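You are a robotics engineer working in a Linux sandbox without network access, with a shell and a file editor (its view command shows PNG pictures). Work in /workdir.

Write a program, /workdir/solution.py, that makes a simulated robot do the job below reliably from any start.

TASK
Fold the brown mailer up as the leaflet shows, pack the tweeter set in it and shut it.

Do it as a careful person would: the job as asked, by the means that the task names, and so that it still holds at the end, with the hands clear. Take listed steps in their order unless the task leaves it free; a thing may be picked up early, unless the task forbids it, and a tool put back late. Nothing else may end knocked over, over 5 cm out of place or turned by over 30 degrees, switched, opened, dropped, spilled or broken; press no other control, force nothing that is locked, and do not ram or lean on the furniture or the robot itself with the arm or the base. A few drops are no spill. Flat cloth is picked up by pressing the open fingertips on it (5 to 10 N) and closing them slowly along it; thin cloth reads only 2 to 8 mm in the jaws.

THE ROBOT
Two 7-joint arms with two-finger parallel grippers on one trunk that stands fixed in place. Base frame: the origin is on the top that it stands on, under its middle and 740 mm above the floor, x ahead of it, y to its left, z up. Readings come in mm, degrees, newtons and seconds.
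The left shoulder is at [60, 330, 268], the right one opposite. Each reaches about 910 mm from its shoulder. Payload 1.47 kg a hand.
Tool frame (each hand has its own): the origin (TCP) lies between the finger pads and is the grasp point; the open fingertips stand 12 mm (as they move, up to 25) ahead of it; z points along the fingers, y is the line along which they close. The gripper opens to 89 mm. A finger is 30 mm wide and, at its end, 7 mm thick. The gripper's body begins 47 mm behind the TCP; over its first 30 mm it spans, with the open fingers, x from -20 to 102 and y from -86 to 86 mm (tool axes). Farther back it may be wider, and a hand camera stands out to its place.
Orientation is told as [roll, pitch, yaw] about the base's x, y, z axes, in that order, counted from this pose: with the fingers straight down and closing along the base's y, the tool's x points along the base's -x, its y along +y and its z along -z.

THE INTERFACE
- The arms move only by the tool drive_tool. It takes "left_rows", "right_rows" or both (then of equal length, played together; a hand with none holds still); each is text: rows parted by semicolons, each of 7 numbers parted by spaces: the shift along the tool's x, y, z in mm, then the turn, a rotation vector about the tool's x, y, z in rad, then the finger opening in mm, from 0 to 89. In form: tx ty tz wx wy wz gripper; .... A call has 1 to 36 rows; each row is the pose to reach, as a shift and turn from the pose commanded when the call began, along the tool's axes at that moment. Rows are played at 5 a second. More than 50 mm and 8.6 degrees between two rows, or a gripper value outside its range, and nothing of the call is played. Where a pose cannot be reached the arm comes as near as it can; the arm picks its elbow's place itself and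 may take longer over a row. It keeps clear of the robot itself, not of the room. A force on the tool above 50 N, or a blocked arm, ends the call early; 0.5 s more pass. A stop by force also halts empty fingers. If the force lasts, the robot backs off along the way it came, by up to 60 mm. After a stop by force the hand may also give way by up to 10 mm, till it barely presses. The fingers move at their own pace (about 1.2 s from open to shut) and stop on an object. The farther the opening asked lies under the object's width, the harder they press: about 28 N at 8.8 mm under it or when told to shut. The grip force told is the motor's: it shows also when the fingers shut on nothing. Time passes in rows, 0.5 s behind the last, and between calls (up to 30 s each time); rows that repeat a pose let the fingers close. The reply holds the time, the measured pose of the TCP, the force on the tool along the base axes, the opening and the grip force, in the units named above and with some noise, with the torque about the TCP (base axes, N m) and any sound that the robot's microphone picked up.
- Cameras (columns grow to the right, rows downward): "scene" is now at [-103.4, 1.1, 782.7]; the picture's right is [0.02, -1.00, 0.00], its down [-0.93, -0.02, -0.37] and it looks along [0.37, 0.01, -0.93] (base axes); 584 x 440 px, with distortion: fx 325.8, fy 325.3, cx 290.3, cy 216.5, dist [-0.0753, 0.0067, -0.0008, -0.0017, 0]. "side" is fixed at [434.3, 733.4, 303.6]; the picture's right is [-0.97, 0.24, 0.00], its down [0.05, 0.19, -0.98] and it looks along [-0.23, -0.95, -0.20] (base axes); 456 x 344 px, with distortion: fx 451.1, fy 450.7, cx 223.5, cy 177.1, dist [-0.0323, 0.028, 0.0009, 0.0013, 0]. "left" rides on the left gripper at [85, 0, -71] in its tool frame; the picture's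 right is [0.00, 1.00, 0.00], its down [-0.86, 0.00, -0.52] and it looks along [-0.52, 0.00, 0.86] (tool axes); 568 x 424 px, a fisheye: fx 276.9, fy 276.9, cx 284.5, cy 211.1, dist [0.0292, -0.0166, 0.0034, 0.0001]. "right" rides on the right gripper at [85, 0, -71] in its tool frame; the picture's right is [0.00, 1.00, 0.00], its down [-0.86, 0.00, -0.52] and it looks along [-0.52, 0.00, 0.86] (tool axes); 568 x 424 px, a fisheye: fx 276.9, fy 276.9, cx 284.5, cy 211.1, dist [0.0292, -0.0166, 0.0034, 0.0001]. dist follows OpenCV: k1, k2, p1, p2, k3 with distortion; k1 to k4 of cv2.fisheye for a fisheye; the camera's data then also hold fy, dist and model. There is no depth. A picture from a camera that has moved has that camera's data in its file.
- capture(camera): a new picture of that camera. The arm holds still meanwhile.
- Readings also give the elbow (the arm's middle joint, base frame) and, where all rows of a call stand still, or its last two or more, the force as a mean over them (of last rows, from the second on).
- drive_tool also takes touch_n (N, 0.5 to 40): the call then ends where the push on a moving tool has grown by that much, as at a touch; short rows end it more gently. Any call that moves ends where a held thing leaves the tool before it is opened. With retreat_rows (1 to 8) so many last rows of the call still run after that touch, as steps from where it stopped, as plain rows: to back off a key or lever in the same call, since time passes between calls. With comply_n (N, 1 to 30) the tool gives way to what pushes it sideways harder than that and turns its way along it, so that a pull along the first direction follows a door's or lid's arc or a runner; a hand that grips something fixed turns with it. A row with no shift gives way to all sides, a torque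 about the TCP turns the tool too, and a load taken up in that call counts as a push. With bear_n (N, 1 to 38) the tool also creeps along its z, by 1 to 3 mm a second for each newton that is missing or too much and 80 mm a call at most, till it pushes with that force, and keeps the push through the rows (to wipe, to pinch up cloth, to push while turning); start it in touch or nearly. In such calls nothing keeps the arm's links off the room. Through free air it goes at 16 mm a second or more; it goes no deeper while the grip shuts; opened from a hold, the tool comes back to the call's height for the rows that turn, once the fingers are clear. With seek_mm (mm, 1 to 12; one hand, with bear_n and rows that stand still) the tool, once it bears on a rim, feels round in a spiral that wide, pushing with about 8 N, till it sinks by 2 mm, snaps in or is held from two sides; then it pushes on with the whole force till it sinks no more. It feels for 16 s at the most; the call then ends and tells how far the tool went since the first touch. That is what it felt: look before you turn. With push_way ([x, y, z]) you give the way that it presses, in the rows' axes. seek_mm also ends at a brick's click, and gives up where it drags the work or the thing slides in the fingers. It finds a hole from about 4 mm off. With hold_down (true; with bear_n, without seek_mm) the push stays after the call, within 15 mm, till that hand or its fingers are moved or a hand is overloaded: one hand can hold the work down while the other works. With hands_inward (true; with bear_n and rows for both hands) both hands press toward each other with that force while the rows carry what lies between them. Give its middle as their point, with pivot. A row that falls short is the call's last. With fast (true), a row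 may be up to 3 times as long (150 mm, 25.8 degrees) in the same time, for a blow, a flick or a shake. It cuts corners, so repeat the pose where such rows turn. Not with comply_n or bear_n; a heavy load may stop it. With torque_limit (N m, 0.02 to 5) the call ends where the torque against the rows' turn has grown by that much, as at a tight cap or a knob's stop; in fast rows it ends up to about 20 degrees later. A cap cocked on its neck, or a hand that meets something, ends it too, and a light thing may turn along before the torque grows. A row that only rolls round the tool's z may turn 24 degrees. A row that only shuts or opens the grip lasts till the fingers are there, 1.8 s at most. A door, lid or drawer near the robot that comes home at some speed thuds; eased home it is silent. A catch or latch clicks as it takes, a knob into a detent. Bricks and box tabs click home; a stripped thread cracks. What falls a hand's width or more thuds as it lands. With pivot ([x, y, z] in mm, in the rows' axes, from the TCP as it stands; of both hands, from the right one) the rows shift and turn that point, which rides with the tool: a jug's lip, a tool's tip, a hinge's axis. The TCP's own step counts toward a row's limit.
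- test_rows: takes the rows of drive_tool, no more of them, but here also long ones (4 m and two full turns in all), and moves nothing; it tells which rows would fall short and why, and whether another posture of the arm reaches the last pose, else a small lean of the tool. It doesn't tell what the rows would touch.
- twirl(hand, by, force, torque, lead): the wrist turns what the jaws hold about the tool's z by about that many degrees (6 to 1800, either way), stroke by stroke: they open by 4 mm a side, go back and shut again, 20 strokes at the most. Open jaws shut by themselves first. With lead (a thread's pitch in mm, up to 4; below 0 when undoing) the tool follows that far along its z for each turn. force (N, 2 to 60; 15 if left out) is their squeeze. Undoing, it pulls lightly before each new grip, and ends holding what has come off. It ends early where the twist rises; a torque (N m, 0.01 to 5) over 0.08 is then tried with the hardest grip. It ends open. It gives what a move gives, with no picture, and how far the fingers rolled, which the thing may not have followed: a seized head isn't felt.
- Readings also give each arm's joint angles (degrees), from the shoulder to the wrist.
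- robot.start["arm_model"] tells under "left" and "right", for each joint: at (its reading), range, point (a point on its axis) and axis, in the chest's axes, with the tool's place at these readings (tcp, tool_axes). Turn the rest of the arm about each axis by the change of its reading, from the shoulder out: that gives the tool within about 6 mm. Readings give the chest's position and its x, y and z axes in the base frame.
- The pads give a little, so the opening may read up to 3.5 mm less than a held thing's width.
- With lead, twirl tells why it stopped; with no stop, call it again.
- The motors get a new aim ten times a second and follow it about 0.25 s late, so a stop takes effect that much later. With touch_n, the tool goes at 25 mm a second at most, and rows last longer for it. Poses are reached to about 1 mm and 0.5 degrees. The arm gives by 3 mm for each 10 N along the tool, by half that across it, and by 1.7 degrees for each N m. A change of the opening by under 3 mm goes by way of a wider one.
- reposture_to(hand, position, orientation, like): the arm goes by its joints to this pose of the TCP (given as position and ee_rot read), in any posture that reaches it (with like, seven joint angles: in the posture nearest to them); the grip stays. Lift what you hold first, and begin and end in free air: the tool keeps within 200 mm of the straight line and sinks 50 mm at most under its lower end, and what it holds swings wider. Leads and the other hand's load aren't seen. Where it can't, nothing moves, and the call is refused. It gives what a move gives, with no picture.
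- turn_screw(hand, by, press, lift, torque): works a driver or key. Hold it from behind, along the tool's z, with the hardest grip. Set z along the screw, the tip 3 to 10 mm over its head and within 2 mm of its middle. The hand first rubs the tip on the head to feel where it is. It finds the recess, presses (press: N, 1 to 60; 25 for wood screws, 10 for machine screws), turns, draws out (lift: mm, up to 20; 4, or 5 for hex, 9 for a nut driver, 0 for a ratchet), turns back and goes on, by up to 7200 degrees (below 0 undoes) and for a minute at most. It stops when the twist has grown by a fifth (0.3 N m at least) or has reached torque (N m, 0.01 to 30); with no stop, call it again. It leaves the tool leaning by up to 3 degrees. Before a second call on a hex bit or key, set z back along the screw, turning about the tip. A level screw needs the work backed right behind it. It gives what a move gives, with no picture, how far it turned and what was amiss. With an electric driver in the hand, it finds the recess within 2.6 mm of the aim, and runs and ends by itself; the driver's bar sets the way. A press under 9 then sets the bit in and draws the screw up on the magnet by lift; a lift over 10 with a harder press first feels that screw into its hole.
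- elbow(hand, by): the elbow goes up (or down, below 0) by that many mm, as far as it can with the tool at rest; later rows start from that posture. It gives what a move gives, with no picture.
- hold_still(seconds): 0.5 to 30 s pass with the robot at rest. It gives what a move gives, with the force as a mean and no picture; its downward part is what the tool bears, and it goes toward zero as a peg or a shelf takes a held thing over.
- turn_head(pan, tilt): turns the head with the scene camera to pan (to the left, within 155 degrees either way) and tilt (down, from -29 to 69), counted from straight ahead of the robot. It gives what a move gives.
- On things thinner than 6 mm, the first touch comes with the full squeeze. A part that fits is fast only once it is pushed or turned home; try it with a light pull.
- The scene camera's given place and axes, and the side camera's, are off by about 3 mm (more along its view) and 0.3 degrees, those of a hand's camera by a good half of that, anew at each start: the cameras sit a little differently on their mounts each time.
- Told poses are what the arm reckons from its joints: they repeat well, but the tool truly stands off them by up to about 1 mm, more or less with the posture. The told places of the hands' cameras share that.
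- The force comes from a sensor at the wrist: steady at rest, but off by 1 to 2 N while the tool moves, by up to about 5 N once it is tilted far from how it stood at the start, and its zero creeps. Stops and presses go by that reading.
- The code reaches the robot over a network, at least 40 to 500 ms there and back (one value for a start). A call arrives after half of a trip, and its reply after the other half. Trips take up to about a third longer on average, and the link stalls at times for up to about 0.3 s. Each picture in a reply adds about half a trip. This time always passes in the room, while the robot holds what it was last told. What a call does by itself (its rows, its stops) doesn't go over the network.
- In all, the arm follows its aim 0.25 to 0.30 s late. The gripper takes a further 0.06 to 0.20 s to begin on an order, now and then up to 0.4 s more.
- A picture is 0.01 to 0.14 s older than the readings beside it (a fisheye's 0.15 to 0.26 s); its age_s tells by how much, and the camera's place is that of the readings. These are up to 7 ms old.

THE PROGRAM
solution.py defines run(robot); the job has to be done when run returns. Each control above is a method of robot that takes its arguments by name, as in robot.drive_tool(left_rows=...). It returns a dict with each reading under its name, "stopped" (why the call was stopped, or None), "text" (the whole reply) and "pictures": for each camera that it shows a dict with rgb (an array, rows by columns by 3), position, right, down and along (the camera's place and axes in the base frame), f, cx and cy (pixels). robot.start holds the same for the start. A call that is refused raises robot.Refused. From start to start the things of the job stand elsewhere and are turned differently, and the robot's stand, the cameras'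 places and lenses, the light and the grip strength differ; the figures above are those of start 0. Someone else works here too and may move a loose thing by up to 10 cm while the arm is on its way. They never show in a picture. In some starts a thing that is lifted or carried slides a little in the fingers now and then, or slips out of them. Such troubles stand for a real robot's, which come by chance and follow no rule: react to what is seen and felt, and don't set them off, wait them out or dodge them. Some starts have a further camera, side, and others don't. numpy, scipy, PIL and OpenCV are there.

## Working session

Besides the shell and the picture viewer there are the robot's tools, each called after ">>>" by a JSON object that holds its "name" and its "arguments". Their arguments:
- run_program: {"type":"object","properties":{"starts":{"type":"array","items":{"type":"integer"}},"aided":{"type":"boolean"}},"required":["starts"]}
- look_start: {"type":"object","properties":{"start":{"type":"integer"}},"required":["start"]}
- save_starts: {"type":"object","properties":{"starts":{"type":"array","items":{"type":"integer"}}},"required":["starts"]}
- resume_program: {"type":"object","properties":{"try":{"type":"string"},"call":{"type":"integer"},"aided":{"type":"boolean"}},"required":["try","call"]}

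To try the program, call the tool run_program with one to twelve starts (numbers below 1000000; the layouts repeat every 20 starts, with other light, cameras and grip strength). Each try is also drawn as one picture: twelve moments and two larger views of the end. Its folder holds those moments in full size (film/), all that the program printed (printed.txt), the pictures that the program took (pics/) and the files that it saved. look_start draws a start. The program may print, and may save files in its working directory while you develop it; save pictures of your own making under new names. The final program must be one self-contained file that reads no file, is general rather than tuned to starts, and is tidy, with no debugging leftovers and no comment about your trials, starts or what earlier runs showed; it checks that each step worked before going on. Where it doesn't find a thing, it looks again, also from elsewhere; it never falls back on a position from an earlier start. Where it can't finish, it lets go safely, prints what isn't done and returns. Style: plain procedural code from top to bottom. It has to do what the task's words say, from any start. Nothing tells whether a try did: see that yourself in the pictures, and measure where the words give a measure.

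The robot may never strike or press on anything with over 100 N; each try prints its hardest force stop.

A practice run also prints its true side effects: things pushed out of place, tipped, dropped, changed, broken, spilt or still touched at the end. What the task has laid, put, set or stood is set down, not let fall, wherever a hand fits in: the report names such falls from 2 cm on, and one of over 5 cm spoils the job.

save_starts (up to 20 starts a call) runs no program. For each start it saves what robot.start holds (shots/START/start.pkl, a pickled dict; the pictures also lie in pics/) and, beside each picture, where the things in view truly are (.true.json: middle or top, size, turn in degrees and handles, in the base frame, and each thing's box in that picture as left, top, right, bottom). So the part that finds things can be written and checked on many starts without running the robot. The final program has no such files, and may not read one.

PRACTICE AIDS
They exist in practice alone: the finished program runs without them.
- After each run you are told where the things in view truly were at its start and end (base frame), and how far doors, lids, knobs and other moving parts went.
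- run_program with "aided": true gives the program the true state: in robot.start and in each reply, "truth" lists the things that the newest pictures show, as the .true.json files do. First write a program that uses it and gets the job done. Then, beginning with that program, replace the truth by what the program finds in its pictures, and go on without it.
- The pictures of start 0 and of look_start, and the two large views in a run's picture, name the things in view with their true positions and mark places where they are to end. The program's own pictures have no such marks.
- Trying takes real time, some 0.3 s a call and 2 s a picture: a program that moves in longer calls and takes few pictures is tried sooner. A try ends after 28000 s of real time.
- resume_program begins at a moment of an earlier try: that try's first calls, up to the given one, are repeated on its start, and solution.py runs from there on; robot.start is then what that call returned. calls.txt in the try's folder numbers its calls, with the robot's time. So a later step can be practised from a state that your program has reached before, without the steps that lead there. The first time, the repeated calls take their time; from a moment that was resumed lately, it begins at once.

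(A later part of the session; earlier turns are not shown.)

>>> {"name": "run_program", "arguments": {"starts": [125,127,132,139,135,136,134,137], "aided": true}}

```text
start 125: the program ran to its end; ended at 1453 s after 678 calls; force stops 0; side effects: none; picture: runs/068_start125/film.png
truly, at the start (base frame, mm): brown mailer middle [239.0, -241.0, 2.0], turned 71.0 degrees; tweeter set middle [171.0, 118.0, 19.0], turned -99.0 degrees; brown mailer inside top [236.0, -240.0, 3.0], turned 71.0 degrees; brown mailer right front ear middle [355.0, -154.0, 2.0], turned to -0.0 degrees (shut 90.0, open 0.0); brown mailer right inner wall middle [298.0, -67.0, 2.0], turned to 0.0 degrees (shut 90.0, open 0.0); brown mailer right wall top middle [289.0, -94.0, 2.0], turned to 0.0 degrees (shut 90.0, open 0.0); brown mailer right outer wall middle [279.0, -123.0, 2.0], turned to -0.0 degrees (shut 90.0, open 0.0); brown mailer left front ear middle [279.0, -381.0, 2.0], turned to -0.0 degrees (shut 90.0, open 0.0); brown mailer front wall middle [318.0, -268.0, 2.0], turned to 0.0 degrees (shut 90.0, open 0.0); brown mailer right back ear middle [200.0, -102.0, 2.0], turned to 0.0 degrees (shut 90.0, open 0.0); brown mailer left inner wall middle [180.0, -416.0, 2.0], turned to 0.0 degrees (shut 90.0, open 0.0); brown mailer left wall top middle [190.0, -388.0, 2.0], turned to 0.0 degrees (shut 90.0, open 0.0); brown mailer left outer wall middle [199.0, -359.0, 2.0], turned to -0.0 degrees (shut 90.0, open 0.0); brown mailer back wall middle [161.0, -214.0, 2.0], turned to -0.0 degrees (shut 90.0, open 0.0); brown mailer right lid wing middle [116.0, -87.0, 2.0], turned to 0.0 degrees (shut 90.0, open 0.0); brown mailer left back ear middle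 [124.0, -328.0, 2.0], turned to 0.0 degrees (shut 90.0, open 0.0)
truly, at the end (base frame, mm): brown mailer middle [274.0, -46.0, 2.0], turned -91.0 degrees; tweeter set middle [273.0, -46.0, 22.0], turned 89.0 degrees; brown mailer inside top [278.0, -46.0, 3.0], turned -91.0 degrees; brown mailer right wall top middle [272.0, -141.0, 55.0], turned to 80.3 degrees (shut 90.0, open 0.0); brown mailer right outer wall middle [272.0, -144.0, 28.0], turned to 89.5 degrees (shut 90.0, open 0.0); brown mailer right back ear middle [305.0, -141.0, 28.0], turned to 89.5 degrees (shut 90.0, open 0.0); brown mailer right lid wing middle [276.0, -132.0, 33.0], turned to 93.1 degrees (shut 90.0, open 0.0); brown mailer right inner wall middle [272.0, -137.0, 30.0], turned to 98.8 degrees (shut 90.0, open 0.0); brown mailer right front ear middle [241.0, -140.0, 27.0], turned to 89.5 degrees (shut 90.0, open 0.0); brown mailer left wall top middle [275.0, 49.0, 55.0], turned to 80.4 degrees (shut 90.0, open 0.0); brown mailer lid middle [278.0, -46.0, 52.0], turned to 95.2 degrees (shut 90.0, open 0.0); brown mailer left outer wall middle [275.0, 53.0, 28.0], turned to 89.5 degrees (shut 90.0, open 0.0); brown mailer left back ear middle [308.0, 49.0, 28.0], turned to 89.5 degrees (shut 90.0, open 0.0); brown mailer left inner wall middle [275.0, 46.0, 30.0], turned to 98.7 degrees (shut 90.0, open 0.0); brown mailer back wall middle [332.0, -47.0, 28.0], turned to 87.0 degrees (shut 90.0, open 0.0); brown mailer left lid wing middle [279.0, 40.0, 33.0], turned to 92.9 degrees (shut 90.0, open 0.0)
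truly, parts that move: brown mailer right front ear turns from 90 (shut) to 0 (open) degrees: -0 at the start, -48.8 to 147.4 on the way, 89.5 at the end; brown mailer right inner wall turns from 90 (shut) to 0 (open) degrees: 0 at the start, -0.5 to 110.3 on the way, 98.8 at the end; brown mailer right wall top turns from 90 (shut) to 0 (open) degrees: 0 at the start, 0 to 98.2 on the way, 80.3 at the end; brown mailer right outer wall turns from 90 (shut) to 0 (open) degrees: -0 at the start, -0.1 to 90.5 on the way, 89.5 at the end; brown mailer left front ear turns from 90 (shut) to 0 (open) degrees: -0 at the start, -48.8 to 148.9 on the way, 89.5 at the end; brown mailer front wall turns from 90 (shut) to 0 (open) degrees: 0 at the start, 0 to 151.8 on the way, 90.4 at the end; brown mailer right back ear turns from 90 (shut) to 0 (open) degrees: 0 at the start, -27.7 to 150.9 on the way, 89.5 at the end; brown mailer left inner wall turns from 90 (shut) to 0 (open) degrees: 0 at the start, -0.4 to 110.1 on the way, 98.7 at the end
The tweeter set is packed and the mailer is shut.

start 127: the program ran to its end; ended at 1536 s after 666 calls; force stops 1, the hardest at 50 N; side effects: none; picture: runs/068_start127/film.png
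truly, at the start (base frame, mm): brown mailer middle [246.0, -151.0, 2.0], turned 79.0 degrees; tweeter set middle [205.0, 242.0, 19.0], turned 65.0 degrees; brown mailer inside top [242.0, -150.0, 3.0], turned 79.0 degrees; brown mailer front wall middle [328.0, -166.0, 2.0], turned to 0.0 degrees (shut 90.0, open 0.0); brown mailer left front ear middle [305.0, -283.0, 2.0], turned to -0.0 degrees (shut 90.0, open 0.0); brown mailer left outer wall middle [224.0, -274.0, 2.0], turned to -0.0 degrees (shut 90.0, open 0.0); brown mailer right front ear middle [349.0, -48.0, 2.0], turned to -0.0 degrees (shut 90.0, open 0.0); brown mailer right inner wall middle [280.0, 30.0, 2.0], turned to 0.0 degrees (shut 90.0, open 0.0); brown mailer left wall top middle [218.0, -303.0, 2.0], turned to 0.0 degrees (shut 90.0, open 0.0); brown mailer left inner wall middle [213.0, -332.0, 2.0], turned to 0.0 degrees (shut 90.0, open 0.0); brown mailer right wall top middle [275.0, 1.0, 2.0], turned to 0.0 degrees (shut 90.0, open 0.0); brown mailer right outer wall middle [269.0, -28.0, 2.0], turned to -0.0 degrees (shut 90.0, open 0.0); brown mailer left back ear middle [144.0, -254.0, 2.0], turned to 0.0 degrees (shut 90.0, open 0.0); brown mailer back wall middle [165.0, -136.0, 2.0], turned to -0.0 degrees (shut 90.0, open 0.0); brown mailer right back ear middle [188.0, -18.0, 2.0], turned to 0.0 degrees (shut 90.0, open 0.0); brown mailer left lid wing middle [64.0, -225.0, 2.0], turned to 0.0 degrees (shut 90.0, open 0.0)
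truly, at the end (base frame, mm): brown mailer middle [275.0, -48.0, 2.0], turned -91.0 degrees; tweeter set middle [271.0, -46.0, 22.0], turned -91.0 degrees; brown mailer inside top [279.0, -48.0, 3.0], turned -91.0 degrees; brown mailer right wall top middle [274.0, -143.0, 55.0], turned to 80.1 degrees (shut 90.0, open 0.0); brown mailer right outer wall middle [273.0, -146.0, 28.0], turned to 89.5 degrees (shut 90.0, open 0.0); brown mailer right back ear middle [306.0, -144.0, 27.0], turned to 89.5 degrees (shut 90.0, open 0.0); brown mailer right lid wing middle [276.0, -134.0, 34.0], turned to 93.8 degrees (shut 90.0, open 0.0); brown mailer right inner wall middle [274.0, -139.0, 30.0], turned to 99.1 degrees (shut 90.0, open 0.0); brown mailer right front ear middle [242.0, -142.0, 27.0], turned to 89.5 degrees (shut 90.0, open 0.0); brown mailer left wall top middle [277.0, 47.0, 55.0], turned to 80.2 degrees (shut 90.0, open 0.0); brown mailer lid middle [279.0, -48.0, 53.0], turned to 93.3 degrees (shut 90.0, open 0.0); brown mailer left outer wall middle [277.0, 51.0, 28.0], turned to 89.5 degrees (shut 90.0, open 0.0); brown mailer back wall middle [333.0, -49.0, 28.0], turned to 88.3 degrees (shut 90.0, open 0.0); brown mailer left back ear middle [310.0, 47.0, 27.0], turned to 89.5 degrees (shut 90.0, open 0.0); brown mailer left inner wall middle [277.0, 44.0, 30.0], turned to 98.9 degrees (shut 90.0, open 0.0); brown mailer left lid wing middle [280.0, 39.0, 34.0], turned to 90.9 degrees (shut 90.0, open 0.0)
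truly, parts that move: brown mailer front wall turns from 90 (shut) to 0 (open) degrees: 0 at the start, 0 to 151.5 on the way, 90.3 at the end; brown mailer left front ear turns from 90 (shut) to 0 (open) degrees: -0 at the start, -47.6 to 146.6 on the way, 89.5 at the end; brown mailer left outer wall turns from 90 (shut) to 0 (open) degrees: -0 at the start, -0.1 to 90.5 on the way, 89.5 at the end; brown mailer right front ear turns from 90 (shut) to 0 (open) degrees: -0 at the start, -47.6 to 148.1 on the way, 89.5 at the end; brown mailer right inner wall turns from 90 (shut) to 0 (open) degrees: 0 at the start, 0 to 110.1 on the way, 99.1 at the end; brown mailer left wall top turns from 90 (shut) to 0 (open) degrees: 0 at the start, -0.6 to 98.1 on the way, 80.2 at the end; brown mailer left inner wall turns from 90 (shut) to 0 (open) degrees: 0 at the start, -0.4 to 109.8 on the way, 98.9 at the end; brown mailer right wall top turns from 90 (shut) to 0 (open) degrees: 0 at the start, 0 to 98.2 on the way, 80.1 at the end
moving the tweeter set aside: the fingers came down on the tweeter set; trying again
The tweeter set is packed and the mailer is shut.

start 132: the program ran to its end; ended at 1545 s after 675 calls; force stops 0; side effects: none; picture: runs/068_start132/film.png
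truly, at the start (base frame, mm): brown mailer middle [186.0, -151.0, 2.0], turned 68.0 degrees; tweeter set middle [174.0, 192.0, 19.0], turned 147.0 degrees; brown mailer inside top [182.0, -150.0, 3.0], turned 68.0 degrees; brown mailer right front ear middle [306.0, -70.0, 2.0], turned to -0.0 degrees (shut 90.0, open 0.0); brown mailer right inner wall middle [254.0, 20.0, 2.0], turned to 0.0 degrees (shut 90.0, open 0.0); brown mailer right wall top middle [243.0, -7.0, 2.0], turned to 0.0 degrees (shut 90.0, open 0.0); brown mailer right outer wall middle [232.0, -35.0, 2.0], turned to -0.0 degrees (shut 90.0, open 0.0); brown mailer left front ear middle [217.0, -293.0, 2.0], turned to -0.0 degrees (shut 90.0, open 0.0); brown mailer front wall middle [263.0, -182.0, 2.0], turned to 0.0 degrees (shut 90.0, open 0.0); brown mailer right back ear middle [154.0, -10.0, 2.0], turned to 0.0 degrees (shut 90.0, open 0.0); brown mailer left outer wall middle [140.0, -267.0, 2.0], turned to -0.0 degrees (shut 90.0, open 0.0); brown mailer left wall top middle [129.0, -295.0, 2.0], turned to 0.0 degrees (shut 90.0, open 0.0); brown mailer left inner wall middle [118.0, -322.0, 2.0], turned to 0.0 degrees (shut 90.0, open 0.0); brown mailer right lid wing middle [71.0, 9.0, 2.0], turned to 0.0 degrees (shut 90.0, open 0.0); brown mailer back wall middle [109.0, -120.0, 2.0], turned to -0.0 degrees (shut 90.0, open 0.0)
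truly, at the end (base frame, mm): brown mailer middle [275.0, -47.0, 2.0], turned -92.0 degrees; tweeter set middle [273.0, -46.0, 22.0], turned -92.0 degrees; brown mailer inside top [279.0, -47.0, 3.0], turned -92.0 degrees; brown mailer right wall top middle [272.0, -142.0, 55.0], turned to 80.4 degrees (shut 90.0, open 0.0); brown mailer right outer wall middle [272.0, -146.0, 28.0], turned to 89.5 degrees (shut 90.0, open 0.0); brown mailer right back ear middle [305.0, -143.0, 28.0], turned to 89.5 degrees (shut 90.0, open 0.0); brown mailer right lid wing middle [276.0, -134.0, 33.0], turned to 92.0 degrees (shut 90.0, open 0.0); brown mailer right inner wall middle [272.0, -139.0, 30.0], turned to 98.7 degrees (shut 90.0, open 0.0); brown mailer right front ear middle [241.0, -141.0, 27.0], turned to 89.5 degrees (shut 90.0, open 0.0); brown mailer left wall top middle [278.0, 48.0, 55.0], turned to 80.3 degrees (shut 90.0, open 0.0); brown mailer lid middle [279.0, -47.0, 52.0], turned to 94.9 degrees (shut 90.0, open 0.0); brown mailer left outer wall middle [278.0, 51.0, 28.0], turned to 89.5 degrees (shut 90.0, open 0.0); brown mailer back wall middle [333.0, -49.0, 28.0], turned to 87.5 degrees (shut 90.0, open 0.0); brown mailer left back ear middle [310.0, 47.0, 28.0], turned to 89.5 degrees (shut 90.0, open 0.0); brown mailer left inner wall middle [277.0, 44.0, 30.0], turned to 98.8 degrees (shut 90.0, open 0.0); brown mailer left lid wing middle [281.0, 38.0, 33.0], turned to 94.1 degrees (shut 90.0, open 0.0)
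truly, parts that move: brown mailer right front ear turns from 90 (shut) to 0 (open) degrees: -0 at the start, -53.1 to 147.8 on the way, 89.5 at the end; brown mailer right inner wall turns from 90 (shut) to 0 (open) degrees: 0 at the start, -0.5 to 109.8 on the way, 98.7 at the end; brown mailer right wall top turns from 90 (shut) to 0 (open) degrees: 0 at the start, 0 to 98.2 on the way, 80.4 at the end; brown mailer right outer wall turns from 90 (shut) to 0 (open) degrees: -0 at the start, -0 to 90.5 on the way, 89.5 at the end; brown mailer left front ear turns from 90 (shut) to 0 (open) degrees: -0 at the start, -53.1 to 148.6 on the way, 89.5 at the end; brown mailer front wall turns from 90 (shut) to 0 (open) degrees: 0 at the start, 0 to 153 on the way, 90.3 at the end; brown mailer right back ear turns from 90 (shut) to 0 (open) degrees: 0 at the start, -25.7 to 154.4 on the way, 89.5 at the end; brown mailer left outer wall turns from 90 (shut) to 0 (open) degrees: -0 at the start, -0 to 90.5 on the way, 89.5 at the end
The tweeter set is packed and the mailer is shut.

start 139: the program ran to its end; ended at 1821 s after 746 calls; force stops 2, the hardest at 50 N; side effects: none; picture: runs/068_start139/film.png
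truly, at the start (base frame, mm): brown mailer middle [147.0, -83.0, 2.0], turned 100.0 degrees; tweeter set middle [0.0, 153.0, 19.0], turned 118.0 degrees; brown mailer inside top [143.0, -84.0, 3.0], turned 100.0 degrees; brown mailer right front ear middle [207.0, 49.0, 2.0], turned to -0.0 degrees (shut 90.0, open 0.0); brown mailer front wall middle [229.0, -69.0, 2.0], turned to 0.0 degrees (shut 90.0, open 0.0); brown mailer right outer wall middle [126.0, 40.0, 2.0], turned to -0.0 degrees (shut 90.0, open 0.0); brown mailer right wall top middle [120.0, 69.0, 2.0], turned to 0.0 degrees (shut 90.0, open 0.0); brown mailer right inner wall middle [115.0, 98.0, 2.0], turned to 0.0 degrees (shut 90.0, open 0.0); brown mailer left front ear middle [249.0, -187.0, 2.0], turned to -0.0 degrees (shut 90.0, open 0.0); brown mailer left inner wall middle [179.0, -265.0, 2.0], turned to 0.0 degrees (shut 90.0, open 0.0); brown mailer left wall top middle [174.0, -236.0, 2.0], turned to 0.0 degrees (shut 90.0, open 0.0); brown mailer left outer wall middle [169.0, -207.0, 2.0], turned to -0.0 degrees (shut 90.0, open 0.0); brown mailer right back ear middle [46.0, 20.0, 2.0], turned to 0.0 degrees (shut 90.0, open 0.0)
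truly, at the end (base frame, mm): brown mailer middle [232.0, -70.0, 2.0], turned -116.0 degrees; tweeter set middle [230.0, -69.0, 22.0], turned 64.0 degrees; brown mailer inside top [236.0, -72.0, 3.0], turned -116.0 degrees; brown mailer right wall top middle [191.0, -156.0, 55.0], turned to 80.2 degrees (shut 90.0, open 0.0); brown mailer right back ear middle [221.0, -170.0, 28.0], turned to 89.5 degrees (shut 90.0, open 0.0); brown mailer right lid wing middle [199.0, -148.0, 33.0], turned to 95.4 degrees (shut 90.0, open 0.0); brown mailer right outer wall middle [190.0, -159.0, 28.0], turned to 89.5 degrees (shut 90.0, open 0.0); brown mailer right inner wall middle [193.0, -153.0, 30.0], turned to 99.0 degrees (shut 90.0, open 0.0); brown mailer back wall middle [284.0, -95.0, 28.0], turned to 87.7 degrees (shut 90.0, open 0.0); brown mailer lid middle [236.0, -72.0, 52.0], turned to 94.7 degrees (shut 90.0, open 0.0); brown mailer right front ear middle [163.0, -142.0, 27.0], turned to 89.5 degrees (shut 90.0, open 0.0); brown mailer left wall top middle [274.0, 16.0, 55.0], turned to 80.2 degrees (shut 90.0, open 0.0); brown mailer left front ear middle [245.0, 29.0, 27.0], turned to 89.5 degrees (shut 90.0, open 0.0); brown mailer tuck flap middle [185.0, -48.0, 27.0], turned to 84.4 degrees (shut 90.0, open 0.0); brown mailer front wall middle [182.0, -46.0, 28.0], turned to 90.3 degrees (shut 90.0, open 0.0); brown mailer left outer wall middle [275.0, 19.0, 28.0], turned to 89.5 degrees (shut 90.0, open 0.0)
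truly, parts that move: brown mailer right front ear turns from 90 (shut) to 0 (open) degrees: -0 at the start, -51.4 to 149.3 on the way, 89.5 at the end; brown mailer front wall turns from 90 (shut) to 0 (open) degrees: 0 at the start, -0.1 to 152.5 on the way, 90.3 at the end; brown mailer right outer wall turns from 90 (shut) to 0 (open) degrees: -0 at the start, -0.3 to 90.5 on the way, 89.5 at the end; brown mailer right wall top turns from 90 (shut) to 0 (open) degrees: 0 at the start, 0 to 98.2 on the way, 80.2 at the end; brown mailer right inner wall turns from 90 (shut) to 0 (open) degrees: 0 at the start, -0.4 to 110.1 on the way, 99 at the end; brown mailer left front ear turns from 90 (shut) to 0 (open) degrees: -0 at the start, -51.4 to 146.9 on the way, 89.5 at the end; brown mailer left inner wall turns from 90 (shut) to 0 (open) degrees: 0 at the start, -0.7 to 110.2 on the way, 98.9 at the end; brown mailer left wall top turns from 90 (shut) to 0 (open) degrees: 0 at the start, -0.5 to 98.3 on the way, 80.2 at the end
The tweeter set is packed and the mailer is shut.

start 135: the program ran to its end; ended at 1772 s after 714 calls; force stops 1, the hardest at 50 N; side effects: none; picture: runs/068_start135/film.png
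truly, at the start (base frame, mm): brown mailer middle [35.0, 170.0, 2.0], turned -91.0 degrees; tweeter set middle [220.0, -44.0, 19.0], turned -104.0 degrees; brown mailer inside top [39.0, 170.0, 3.0], turned -91.0 degrees; leaflet middle [458.0, 246.0, 133.0], turned -80.0 degrees; brown mailer tuck flap middle [277.0, 166.0, 2.0], turned to -0.0 degrees (shut 90.0, open 0.0); tape dispenser middle [440.0, 680.0, 36.0], turned -75.0 degrees; brown mailer right lid wing middle [199.0, 61.0, 2.0], turned to 0.0 degrees (shut 90.0, open 0.0); brown mailer lid middle [199.0, 167.0, 2.0], turned to -0.0 degrees (shut 90.0, open 0.0); duct tape middle [440.0, -270.0, 24.0], turned -90.0 degrees; detail spray middle [750.0, -230.0, 172.0], turned 180.0 degrees; detail spray trigger middle [781.0, -230.0, 240.0], turned to -0.0 degrees (shut 0.0, open 20.0); brown mailer left lid wing middle [202.0, 274.0, 2.0], turned to 0.0 degrees (shut 90.0, open 0.0); brown mailer right back ear middle [114.0, 49.0, 2.0], turned to 0.0 degrees (shut 90.0, open 0.0); brown mailer back wall middle [118.0, 169.0, 2.0], turned to -0.0 degrees (shut 90.0, open 0.0)
truly, at the end (base frame, mm): brown mailer middle [236.0, -71.0, 2.0], turned -116.0 degrees; tweeter set middle [236.0, -72.0, 22.0], turned -116.0 degrees; leaflet middle [467.0, 251.0, 133.0], turned -78.0 degrees; brown mailer right wall top middle [195.0, -157.0, 55.0], turned to 80.6 degrees (shut 90.0, open 0.0); brown mailer right back ear middle [225.0, -171.0, 28.0], turned to 89.5 degrees (shut 90.0, open 0.0); duct tape middle [449.0, -276.0, 24.0], turned -95.0 degrees; brown mailer right lid wing middle [202.0, -150.0, 33.0], turned to 95.5 degrees (shut 90.0, open 0.0); brown mailer right outer wall middle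 [194.0, -160.0, 28.0], turned to 89.5 degrees (shut 90.0, open 0.0); brown mailer right inner wall middle [197.0, -154.0, 30.0], turned to 98.5 degrees (shut 90.0, open 0.0); brown mailer back wall middle [288.0, -97.0, 28.0], turned to 87.5 degrees (shut 90.0, open 0.0); brown mailer lid middle [240.0, -73.0, 52.0], turned to 94.9 degrees (shut 90.0, open 0.0); brown mailer right front ear middle [167.0, -143.0, 27.0], turned to 89.5 degrees (shut 90.0, open 0.0); brown mailer left wall top middle [278.0, 14.0, 55.0], turned to 80.9 degrees (shut 90.0, open 0.0); brown mailer tuck flap middle [189.0, -49.0, 27.0], turned to 84.2 degrees (shut 90.0, open 0.0); brown mailer front wall middle [186.0, -47.0, 28.0], turned to 90.4 degrees (shut 90.0, open 0.0); brown mailer left front ear middle [249.0, 28.0, 27.0], turned to 89.5 degrees (shut 90.0, open 0.0)
truly, parts that move: brown mailer tuck flap turns from 90 (shut) to 0 (open) degrees: -0 at the start, -28 to 117 on the way, 84.2 at the end; brown mailer right lid wing turns from 90 (shut) to 0 (open) degrees: 0 at the start, -8.9 to 162.8 on the way, 95.5 at the end; brown mailer lid turns from 90 (shut) to 0 (open) degrees: -0 at the start, -51.3 to 94.9 on the way, 94.9 at the end; detail spray trigger turns from 0 (shut) to 20 (open) degrees: -0 at the start, -0 to -0 on the way, -0 at the end; brown mailer left lid wing turns from 90 (shut) to 0 (open) degrees: 0 at the start, 0 to 156.8 on the way, 92 at the end; brown mailer right back ear turns from 90 (shut) to 0 (open) degrees: 0 at the start, -38.1 to 153.2 on the way, 89.5 at the end; brown mailer back wall turns from 90 (shut) to 0 (open) degrees: -0 at the start, -0.1 to 150.6 on the way, 87.5 at the end; brown mailer left back ear turns from 90 (shut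) to 0 (open) degrees: 0 at the start, -38.1 to 154.3 on the way, 89.5 at the end
The tweeter set is packed and the mailer is shut.

start 136: the program ran to its end; ended at 1545 s after 713 calls; force stops 0; side effects: none; picture: runs/068_start136/film.png
truly, at the start (base frame, mm): brown mailer middle [87.0, 169.0, 2.0], turned -88.0 degrees; tweeter set middle [215.0, -81.0, 19.0], turned -6.0 degrees; brown mailer inside top [91.0, 169.0, 3.0], turned -88.0 degrees; leaflet middle [468.0, 142.0, 133.0], turned -94.0 degrees; tape dispenser middle [440.0, 680.0, 36.0], turned -75.0 degrees; brown mailer tuck flap middle [329.0, 178.0, 2.0], turned to -0.0 degrees (shut 90.0, open 0.0); brown mailer right lid wing middle [257.0, 69.0, 2.0], turned to 0.0 degrees (shut 90.0, open 0.0); duct tape middle [440.0, -270.0, 24.0], turned -90.0 degrees; brown mailer lid middle [251.0, 175.0, 2.0], turned to -0.0 degrees (shut 90.0, open 0.0); brown mailer left lid wing middle [248.0, 281.0, 2.0], turned to 0.0 degrees (shut 90.0, open 0.0); brown mailer right back ear middle [173.0, 52.0, 2.0], turned to 0.0 degrees (shut 90.0, open 0.0); detail spray middle [750.0, -230.0, 172.0], turned 180.0 degrees; brown mailer back wall middle [170.0, 172.0, 2.0], turned to -0.0 degrees (shut 90.0, open 0.0); brown mailer left back ear middle [164.0, 292.0, 2.0], turned to 0.0 degrees (shut 90.0, open 0.0); brown mailer right inner wall middle [94.0, -15.0, 2.0], turned to 0.0 degrees (shut 90.0, open 0.0); brown mailer right wall top middle [93.0, 14.0, 2.0], turned to 0.0 degrees (shut 90.0, open 0.0)
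truly, at the end (base frame, mm): brown mailer middle [229.0, -69.0, 2.0], turned -116.0 degrees; tweeter set middle [227.0, -68.0, 22.0], turned 65.0 degrees; brown mailer right wall top middle [187.0, -155.0, 55.0], turned to 80.7 degrees (shut 90.0, open 0.0); brown mailer right back ear middle [218.0, -169.0, 28.0], turned to 89.5 degrees (shut 90.0, open 0.0); duct tape middle [448.0, -276.0, 24.0], turned -89.0 degrees; leaflet middle [470.0, 142.0, 133.0], turned -93.0 degrees; brown mailer right lid wing middle [196.0, -147.0, 33.0], turned to 96.4 degrees (shut 90.0, open 0.0); brown mailer right outer wall middle [186.0, -158.0, 28.0], turned to 89.5 degrees (shut 90.0, open 0.0); brown mailer right inner wall middle [189.0, -151.0, 30.0], turned to 98.4 degrees (shut 90.0, open 0.0); brown mailer back wall middle [281.0, -94.0, 28.0], turned to 86.3 degrees (shut 90.0, open 0.0); brown mailer lid middle [233.0, -71.0, 53.0], turned to 95.6 degrees (shut 90.0, open 0.0); brown mailer right front ear middle [159.0, -141.0, 27.0], turned to 89.5 degrees (shut 90.0, open 0.0); brown mailer left wall top middle [270.0, 17.0, 55.0], turned to 80.8 degrees (shut 90.0, open 0.0); brown mailer left front ear middle [241.0, 31.0, 27.0], turned to 89.5 degrees (shut 90.0, open 0.0); brown mailer tuck flap middle [182.0, -47.0, 28.0], turned to 83.4 degrees (shut 90.0, open 0.0); brown mailer left outer wall middle [271.0, 20.0, 28.0], turned to 89.5 degrees (shut 90.0, open 0.0)
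truly, parts that move: brown mailer tuck flap turns from 90 (shut) to 0 (open) degrees: -0 at the start, -27.5 to 116.7 on the way, 83.4 at the end; brown mailer right lid wing turns from 90 (shut) to 0 (open) degrees: 0 at the start, -10.8 to 164.9 on the way, 96.4 at the end; brown mailer lid turns from 90 (shut) to 0 (open) degrees: -0 at the start, -51.1 to 95.6 on the way, 95.6 at the end; brown mailer left lid wing turns from 90 (shut) to 0 (open) degrees: 0 at the start, 0 to 161.3 on the way, 94.3 at the end; brown mailer right back ear turns from 90 (shut) to 0 (open) degrees: 0 at the start, -38.1 to 152.9 on the way, 89.5 at the end; brown mailer back wall turns from 90 (shut) to 0 (open) degrees: -0 at the start, -0.1 to 150.6 on the way, 86.3 at the end; brown mailer left back ear turns from 90 (shut) to 0 (open) degrees: 0 at the start, -38.1 to 151.2 on the way, 89.5 at the end; brown mailer right inner wall turns from 90 (shut) to 0 (open) degrees: 0 at the start, -0.6 to 109.9 on the way, 98.4 at the end
The tweeter set is packed and the mailer is shut.

start 134: the program ran to its end; ended at 1728 s after 653 calls; force stops 1, the hardest at 50 N; side effects: none; picture: runs/068_start134/film.png
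truly, at the start (base frame, mm): brown mailer middle [258.0, -87.0, 2.0], turned 60.0 degrees; tweeter set middle [203.0, 208.0, 19.0], turned -177.0 degrees; brown mailer inside top [254.0, -85.0, 3.0], turned 60.0 degrees; brown mailer front wall middle [329.0, -129.0, 2.0], turned to 0.0 degrees (shut 90.0, open 0.0); brown mailer right inner wall middle [351.0, 72.0, 2.0], turned to 0.0 degrees (shut 90.0, open 0.0); brown mailer right wall top middle [336.0, 46.0, 2.0], turned to 0.0 degrees (shut 90.0, open 0.0); brown mailer left front ear middle [268.0, -232.0, 2.0], turned to -0.0 degrees (shut 90.0, open 0.0); brown mailer right front ear middle [389.0, -25.0, 2.0], turned to -0.0 degrees (shut 90.0, open 0.0); brown mailer right outer wall middle [321.0, 21.0, 2.0], turned to -0.0 degrees (shut 90.0, open 0.0); brown mailer right back ear middle [248.0, 57.0, 2.0], turned to 0.0 degrees (shut 90.0, open 0.0); brown mailer left outer wall middle [195.0, -195.0, 2.0], turned to -0.0 degrees (shut 90.0, open 0.0); brown mailer left wall top middle [179.0, -221.0, 2.0], turned to 0.0 degrees (shut 90.0, open 0.0); brown mailer left inner wall middle [165.0, -246.0, 2.0], turned to 0.0 degrees (shut 90.0, open 0.0); brown mailer back wall middle [186.0, -45.0, 2.0], turned to -0.0 degrees (shut 90.0, open 0.0); brown mailer right lid wing middle [169.0, 89.0, 2.0], turned to 0.0 degrees (shut 90.0, open 0.0); brown mailer left back ear middle [127.0, -149.0, 2.0], turned to 0.0 degrees (shut 90.0, open 0.0)
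truly, at the end (base frame, mm): brown mailer middle [279.0, -49.0, 2.0], turned -92.0 degrees; tweeter set middle [277.0, -50.0, 22.0], turned -92.0 degrees; brown mailer inside top [283.0, -49.0, 3.0], turned -92.0 degrees; brown mailer right wall top middle [276.0, -144.0, 55.0], turned to 80.5 degrees (shut 90.0, open 0.0); brown mailer right outer wall middle [276.0, -147.0, 28.0], turned to 89.5 degrees (shut 90.0, open 0.0); brown mailer right back ear middle [309.0, -145.0, 28.0], turned to 89.5 degrees (shut 90.0, open 0.0); brown mailer right inner wall middle [276.0, -140.0, 30.0], turned to 98.7 degrees (shut 90.0, open 0.0); brown mailer right lid wing middle [280.0, -133.0, 33.0], turned to 98.6 degrees (shut 90.0, open 0.0); brown mailer right front ear middle [244.0, -143.0, 27.0], turned to 89.5 degrees (shut 90.0, open 0.0); brown mailer lid middle [284.0, -49.0, 52.0], turned to 95.3 degrees (shut 90.0, open 0.0); brown mailer left wall top middle [283.0, 46.0, 55.0], turned to 80.3 degrees (shut 90.0, open 0.0); brown mailer back wall middle [337.0, -51.0, 28.0], turned to 87.1 degrees (shut 90.0, open 0.0); brown mailer left outer wall middle [283.0, 49.0, 28.0], turned to 89.5 degrees (shut 90.0, open 0.0); brown mailer left back ear middle [316.0, 45.0, 28.0], turned to 89.5 degrees (shut 90.0, open 0.0); brown mailer left inner wall middle [283.0, 42.0, 30.0], turned to 98.8 degrees (shut 90.0, open 0.0); brown mailer left lid wing middle [286.0, 37.0, 33.0], turned to 92.6 degrees (shut 90.0, open 0.0)
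truly, parts that move: brown mailer front wall turns from 90 (shut) to 0 (open) degrees: 0 at the start, 0 to 154 on the way, 90.4 at the end; brown mailer right inner wall turns from 90 (shut) to 0 (open) degrees: 0 at the start, -0.7 to 109.3 on the way, 98.7 at the end; brown mailer right wall top turns from 90 (shut) to 0 (open) degrees: 0 at the start, -0.1 to 98.2 on the way, 80.5 at the end; brown mailer left front ear turns from 90 (shut) to 0 (open) degrees: -0 at the start, -56.5 to 148.2 on the way, 89.5 at the end; brown mailer right front ear turns from 90 (shut) to 0 (open) degrees: -0 at the start, -56.5 to 152.9 on the way, 89.5 at the end; brown mailer right outer wall turns from 90 (shut) to 0 (open) degrees: -0 at the start, -0 to 90.5 on the way, 89.5 at the end; brown mailer right back ear turns from 90 (shut) to 0 (open) degrees: 0 at the start, -25.6 to 155.9 on the way, 89.5 at the end; brown mailer left outer wall turns from 90 (shut) to 0 (open) degrees: -0 at the start, -0 to 90.5 on the way, 89.5 at the end
The tweeter set is packed and the mailer is shut.

start 137: the program ran to its end; ended at 1525 s after 693 calls; force stops 0; side effects: none; picture: runs/068_start137/film.png
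truly, at the start (base frame, mm): brown mailer middle [239.0, -21.0, 2.0], turned 84.0 degrees; tweeter set middle [268.0, 317.0, 19.0], turned -68.0 degrees; brown mailer inside top [235.0, -21.0, 3.0], turned 84.0 degrees; brown mailer front wall middle [322.0, -29.0, 2.0], turned to 0.0 degrees (shut 90.0, open 0.0); brown mailer left front ear middle [308.0, -148.0, 2.0], turned to -0.0 degrees (shut 90.0, open 0.0); brown mailer right inner wall middle [258.0, 162.0, 2.0], turned to 0.0 degrees (shut 90.0, open 0.0); brown mailer right front ear middle [333.0, 90.0, 2.0], turned to -0.0 degrees (shut 90.0, open 0.0); brown mailer right wall top middle [255.0, 133.0, 2.0], turned to 0.0 degrees (shut 90.0, open 0.0); brown mailer left outer wall middle [227.0, -145.0, 2.0], turned to -0.0 degrees (shut 90.0, open 0.0); brown mailer right outer wall middle [252.0, 103.0, 2.0], turned to -0.0 degrees (shut 90.0, open 0.0); brown mailer left wall top middle [224.0, -175.0, 2.0], turned to 0.0 degrees (shut 90.0, open 0.0); brown mailer left inner wall middle [221.0, -204.0, 2.0], turned to 0.0 degrees (shut 90.0, open 0.0); brown mailer back wall middle [157.0, -13.0, 2.0], turned to -0.0 degrees (shut 90.0, open 0.0); brown mailer right back ear middle [170.0, 106.0, 2.0], turned to 0.0 degrees (shut 90.0, open 0.0); brown mailer left back ear middle [146.0, -132.0, 2.0], turned to 0.0 degrees (shut 90.0, open 0.0)
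truly, at the end (base frame, mm): brown mailer middle [277.0, -46.0, 2.0], turned -93.0 degrees; tweeter set middle [275.0, -46.0, 22.0], turned 87.0 degrees; brown mailer inside top [281.0, -46.0, 3.0], turned -93.0 degrees; brown mailer right wall top middle [273.0, -141.0, 55.0], turned to 80.1 degrees (shut 90.0, open 0.0); brown mailer right outer wall middle [273.0, -144.0, 28.0], turned to 89.5 degrees (shut 90.0, open 0.0); brown mailer right back ear middle [306.0, -143.0, 28.0], turned to 89.5 degrees (shut 90.0, open 0.0); brown mailer right lid wing middle [277.0, -132.0, 33.0], turned to 92.8 degrees (shut 90.0, open 0.0); brown mailer right inner wall middle [273.0, -137.0, 30.0], turned to 99.0 degrees (shut 90.0, open 0.0); brown mailer right front ear middle [241.0, -140.0, 27.0], turned to 89.5 degrees (shut 90.0, open 0.0); brown mailer left wall top middle [282.0, 49.0, 55.0], turned to 79.9 degrees (shut 90.0, open 0.0); brown mailer lid middle [281.0, -46.0, 52.0], turned to 95.1 degrees (shut 90.0, open 0.0); brown mailer left outer wall middle [282.0, 52.0, 28.0], turned to 89.5 degrees (shut 90.0, open 0.0); brown mailer left back ear middle [315.0, 47.0, 28.0], turned to 89.5 degrees (shut 90.0, open 0.0); brown mailer back wall middle [335.0, -49.0, 28.0], turned to 87.3 degrees (shut 90.0, open 0.0); brown mailer left inner wall middle [282.0, 45.0, 30.0], turned to 99.2 degrees (shut 90.0, open 0.0); brown mailer left front ear middle [250.0, 50.0, 27.0], turned to 89.5 degrees (shut 90.0, open 0.0)
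truly, parts that move: brown mailer front wall turns from 90 (shut) to 0 (open) degrees: 0 at the start, 0 to 153.7 on the way, 90.1 at the end; brown mailer left front ear turns from 90 (shut) to 0 (open) degrees: -0 at the start, -55.4 to 147.7 on the way, 89.5 at the end; brown mailer right inner wall turns from 90 (shut) to 0 (open) degrees: 0 at the start, -1 to 109.7 on the way, 99 at the end; brown mailer right front ear turns from 90 (shut) to 0 (open) degrees: -0 at the start, -55.4 to 148.2 on the way, 89.5 at the end; brown mailer right wall top turns from 90 (shut) to 0 (open) degrees: 0 at the start, 0 to 98.1 on the way, 80.1 at the end; brown mailer left outer wall turns from 90 (shut) to 0 (open) degrees: -0 at the start, -0 to 90.5 on the way, 89.5 at the end; brown mailer right outer wall turns from 90 (shut) to 0 (open) degrees: -0 at the start, -0 to 90.5 on the way, 89.5 at the end; brown mailer left wall top turns from 90 (shut) to 0 (open) degrees: 0 at the start, -0.5 to 98.3 on the way, 79.9 at the end
packing the tweeter set: the fingers came down on the tweeter set; trying again
packing the tweeter set: stopped in row 9 (left hand): the held thing left the tool; trying again
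The tweeter set is packed and the mailer is shut.
```

```bash
cd /workdir; cp dev/main.py dev/good_068.py; dev/sum runs/068* | cut -c1-260; for r in runs/068*; do echo $r $(grep -c "click" $r/trace.txt) $(grep -c "^#[0-9]* [0-9.]* bear<roll_side" $r/trace.txt) $(grep -c " drag " $r/log.txt); done
```

```text
068_start125 drags 3
068_start127 drags 2 
    #567 s14 q0.82 [-1.4, -0.1, -1.0] lw=101/91 
    #501 roll_side<fold_up STOP stopped in row 4 (right hand): the force on the tool passed its limit at 50 N (the readings are | M=272,-50,-
068_start132 drags 3
068_start134 drags 2 
    #53 slide_blank<set_out STOP stopped in row 35 (left hand): the force on the tool passed its limit at 50 N (the readings are | M=211,-146,
068_start135 drags 5 
    #66 slide_blank<set_out STOP stopped in row 13 (right hand): the force on the tool passed its limit at 50 N (the readings ar | M=166,-36,-
068_start136 drags 4
068_start137 drags 3
068_start139 drags 6 
    #691 1667 tweeter [0.64, 0.66] 0.1s [229.7 -44.1 -89. ] err  
    #38 slide_blank<set_out STOP stopped in row 13 (right hand): the force on the tool passed its limit at 50 N (the readings ar | M=155,-78,9 
    #57 slide_blank<set_out STOP stopped in row 14 (right hand): the force on the tool passed its limit at 50 N (the readings ar | M=165,-77,8
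runs/068_start125 2 2 3
runs/068_start127 2 3 2
runs/068_start132 2 2 3
runs/068_start134 2 2 2
runs/068_start135 2 2 5
runs/068_start136 2 2 4
runs/068_start137 2 2 3
runs/068_start139 2 2 6
```

```bash
cd /workdir; dev/tr 068_start139 33 40 330; dev/tr 068_start139 55 58 330; grep " drag \|blank" runs/068_start139/log.txt | cut -c1-170; dev/tr 068_start134 51 54 330;  grep " drag \|blank" runs/068_start134/log.txt | cut -c1-170; dev/tr 068_start135 66 66 330; grep " drag " runs/068_start135/log.txt | cut -c1-170; dev/tr 068_start127 495 510 250
```

```text
#33 68.9 fly<travel L[59.7 12.2 19.9] F[-0.5 0.3 -0.7] g0 |
#34 71.4 slide_blank<set_out L[59.7 11.7 7.1] F[-0.3 -0.3 0.5] g0 TOUCH |
#35 74.7 fly<travel R[-92.1 -42.3 19.4] F[0.6 -0.5 -0.1] g0 |
#36 77.3 slide_blank<set_out R[-92. -42.7 6.9] F[0.5 -0.4 0.8] g0 TOUCH |
#37 slide_blank<set_out every row is in reach |
#38 81.2 slide_blank<set_out L[61.9 -7.7 7.1] F[-0.6 0. 1.5] g0 q[18 15 46 143 15 38 113] R[-93.9 -22.5 7.3] F[0. -0.4 1.3] g0 q[-13 -17 55 165 37 50 71] STOP stopped in row 13 (right hand): the force on the tool passed its limit at 50 N (the readings ar | M=155,-78,95
#39 83.0 slide_blank<set_out L[62.8 -7.4 31. ] F[-0.1 0.2 -1. ] g0 R[-93.8 -22.4 32.4] F[0.6 -0.2 -0.5] g0 |
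#40 84.5 release<withdraw L[61.2 -16.7 54.3] F[-0.3 0.1 -0.7] g0 |
#55 115.6 slide_blank<set_out R[-92.2 -41.5 7.3] F[0.6 -0.2 0.3] g0 TOUCH |
#56 slide_blank<set_out every row is in reach |
#57 119.6 slide_blank<set_out L[55.7 1.6 6.6] F[-0.1 -0.3 2.6] g0 q[8 20 55 142 5 38 120] R[-99.6 -21.6 7.8] F[0.5 -1.1 0. ] g0 q[-8 -16 50 166 35 49 72] STOP stopped in row 14 (right hand): the force on the tool passed its limit at 50 N (the readings ar | M=165,-77,89
#58 121.3 slide_blank<set_out L[55.9 2.4 30.4] F[-0.3 -0.2 -0.7] g0 R[-99.6 -21.1 31.9] F[0.6 -0.2 -0.3] g0 |
#11 21 blank q [0.73] 0.2s model [150.6 -84.8 100. ] err [ 3.6 -1.8 -0. ]
#30 61 blank q [0.65] 0.2s model [150.  -87.  100.2] err [ 3.  -4.   0.2]
#30 61 == STEP 2 bringing the blank within reach
#30 61 drag l[140.-20.j 258.-32.j] r[220.-180.j 101.-123.j] to [167.4 -54.4  50.1] 0.4s
#49 99 blank q [0.74] 0.2s model [158.7 -81.6  95. ] err [ 3.7 -3.6 -0. ]
#49 99 drag l[140.-20.j 268.-48.j] r[220.-180.j 119.-152.j] to [188.3 -69.7  47.5] 0.4s
#67 136 blank q [0.7] 0.2s model [168.5 -81.1  88.8] err [ 3.5 -4.1 -0.2]
#67 136 drag l[160.+40.j 266.-20.j] r[220.-140.j 102.-121.j] to [152.2 -69.5  44.4] 0.2s
#86 178 blank q [0.66] 0.2s model [162.  -85.1  54.3] err [-4.   0.9  0.3]
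#86 178 drag l[160.+40.j 265.-24.j] r[220.-140.j 183.-196.j] to [ 175.8 -103.    27.2] 0.1s
#103 218 blank q [0.63] 0.1s model [ 180.7 -121.3   26.9] err [ 0.7 -2.3  0.9]
#103 218 drag l[160. +0.j 256.-40.j] r[200.-200.j 196.-235.j] to [ 208.  -145.     6.7] 0.0s
#120 257 blank q [0.65] 0.1s model [ 213.2 -154.3    6.3] err [ 0.2 -4.3  0.3]
#120 257 drag l[180.-20.j 191. -6.j] r[240.-240.j 223.-232.j] to [ 208. -145.    0.] 0.0s
#137 296 blank q [0.63] 0.1s model [ 211.7 -146.     2.4] err [ 0.7 -4.   0.4]
#139 296 blank q [0.62] 0.1s model [ 211.7 -146.1    2.5] err [ 0.7 -4.1  0.5]
#51 118.3 slide_blank<set_out R[68.2 32.9 6.6] F[0.4 -0.8 0.6] g0 TOUCH |
#52 slide_blank<set_out every row is in reach |
#53 126.9 slide_blank<set_out L[-108. 271. 6.3] F[0.4 0.8 3.2] g0 q[-12 -2 75 156 34 40 95] R[-9.4 88.8 6.6] F[-0.1 0.3 1.8] g0 q[-11 9 48 147 10 45 92] STOP stopped in row 35 (left hand): the force on the tool passed its limit at 50 N (the readings are | M=211,-146,1
#54 128.9 slide_blank<set_out L[-107.9 270.1 30.8] F[-0. -0.1 0.3] g0 R[-7.5 87.9 31.4] F[0.5 -0.6 -0.6] g0 | M=212,-146,1
#11 22 blank q [0.9] 0.2s model [259.2 -85.5  59.9] err [ 1.2  1.5 -0.1]
#27 56 blank q [0.94] 0.2s model [259.7 -85.5  60. ] err [ 1.7  1.5 -0. ]
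#27 56 == STEP 2 bringing the blank within reach
#27 56 drag l[160. +0.j 323.-85.j] r[320.-100.j 185.-220.j] to [ 248. -145.    0.] 0.1s
#45 101 blank q [0.95] 0.1s model [ 286.5 -194.     9.1] err [1.5 1.  0.1]
#45 101 drag l[200. +0.j 147.+70.j] r[360.-160.j 275.-116.j] to [ 208. -145.    0.] 0.0s
#63 144 blank q [0.98] 0.2s model [ 213.7 -144.5    1.8] err [1.7 1.5 0.8]
#65 144 blank q [0.98] 0.2s model [ 213.7 -144.5    1.8] err [1.7 1.5 0.8]
#66 145.9 slide_blank<set_out L[-55.5 121.6 7. ] F[0.1 -0.1 1. ] g0 q[-34 1 80 155 22 43 90] R[55.2 -1.5 7.2] F[1.3 1.4 4.1] g0 q[-12 6 64 152 17 40 99] STOP stopped in row 13 (right hand): the force on the tool passed its limit at 50 N (the readings ar | M=166,-36,-43
#29 59 drag l[140.+180.j 259. -36.j] to [ 248.  -145.   -90.9] 0.7s
#40 85 drag l[240.+20.j 141.+56.j] r[100.-120.j 262.-105.j] to [138.3 -40.3 -47.5] 0.2s
#59 128 drag l[240.+120.j 146. -25.j] r[180. -60.j 318.-112.j] to [ 211.6 -109.5    0. ] 0.0s
#76 162 drag l[240.+140.j 176. +10.j] r[220. -40.j 313.-110.j] to [ 217.2 -117.6  -10.7] 0.0s
#93 200 drag l[260.+20.j 193. +4.j] r[200.-200.j 193.-224.j] to [ 208. -145.    0.] 0.0s
#495 1103.1 lift<lift_side L[-155.9 0.5 89.7] F[-1.3 0.4 0.8] g0 | lo=46 li=11
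#496 1107.6 lift_side<roll_side L[-68.6 -11.4 60.2] F[-1.3 0.5 2.6] g0 | lfe=90 lo=90 lt=73
#497 1111.0 lift_side<roll_side L[-94.1 -11.4 55. ] F[-0.4 -0.4 2.9] g38 | lo=80 lt=83 li=8
#498 1112.8 roll_side<fold_up L[-93.1 -10.7 51.9] F[-0.5 -0.2 3.5] g19 q[32 -13 23 162 42 21 -163] STOP stopped in row 6 (left hand): the held thing left the tool; the commanded pose is now the measu | lo=84 lt=94 li=7
#499 1117.8 roll_side<fold_up L[-88.4 -12.2 9.2] F[1.3 -0.1 0.7] g34 | lo=89 lt=98 li=61
#500 1119.5 bear<roll_side R[58.6 -12.1 4.6] F[-2.7 2.2 13.5] g32 |
#501 1120.9 roll_side<fold_up L[-87.7 -10.8 13.3] F[-2.3 -0. 5.2] g24 q[22 1 33 153 -1 25 -124] STOP stopped in row 4 (right hand): the force on the tool passed its limit at 50 N (the readings are | M=272,-50,-90 li=63
#502 1122.6 bear<roll_side R[58.5 -12.2 4.8] F[1.1 -4.1 10.2] g32 |
#503 1125.3 roll_side<fold_up L[-99.5 -12.6 23. ] F[3.3 0.3 -1.3] g11 | M=273,-44,-90 tilt2 lt=70 li=108
#504 1126.6 roll_side<fold_up L[-99.4 -13. 22.6] F[-2.3 1. -2.5] g10 | M=272,-45,-90 tilt2
#505 1127.9 roll_side<fold_up L[-98.5 -12.4 17.9] F[-4.5 0.1 -0.4] g10 | M=273,-46,-90 lt=71
#506 1129.0 roll_side<fold_up L[-98.4 -12.7 17.5] F[-6.2 -1.3 7.4] g10 | lo=90
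#507 1130.2 roll_side<fold_up L[-98.2 -12.6 17.5] F[-9.4 -4. 16.3] g10 |
#508 1131.3 roll_side<fold_up L[-98.2 -12.5 16.7] F[-10.3 -5.2 20.5] g10 | lt=78 li=102
#509 1132.4 roll_side<fold_up L[-97.9 -12.2 15. ] F[-11.8 -4.8 23.7] g10 !heard: click, click | M=273,-47,-90 lt=80 li=100
#510 1134.4 roll_side<fold_up L[-98.2 -12.2 15. ] F[0.1 -0.1 0.9] g30 |
```

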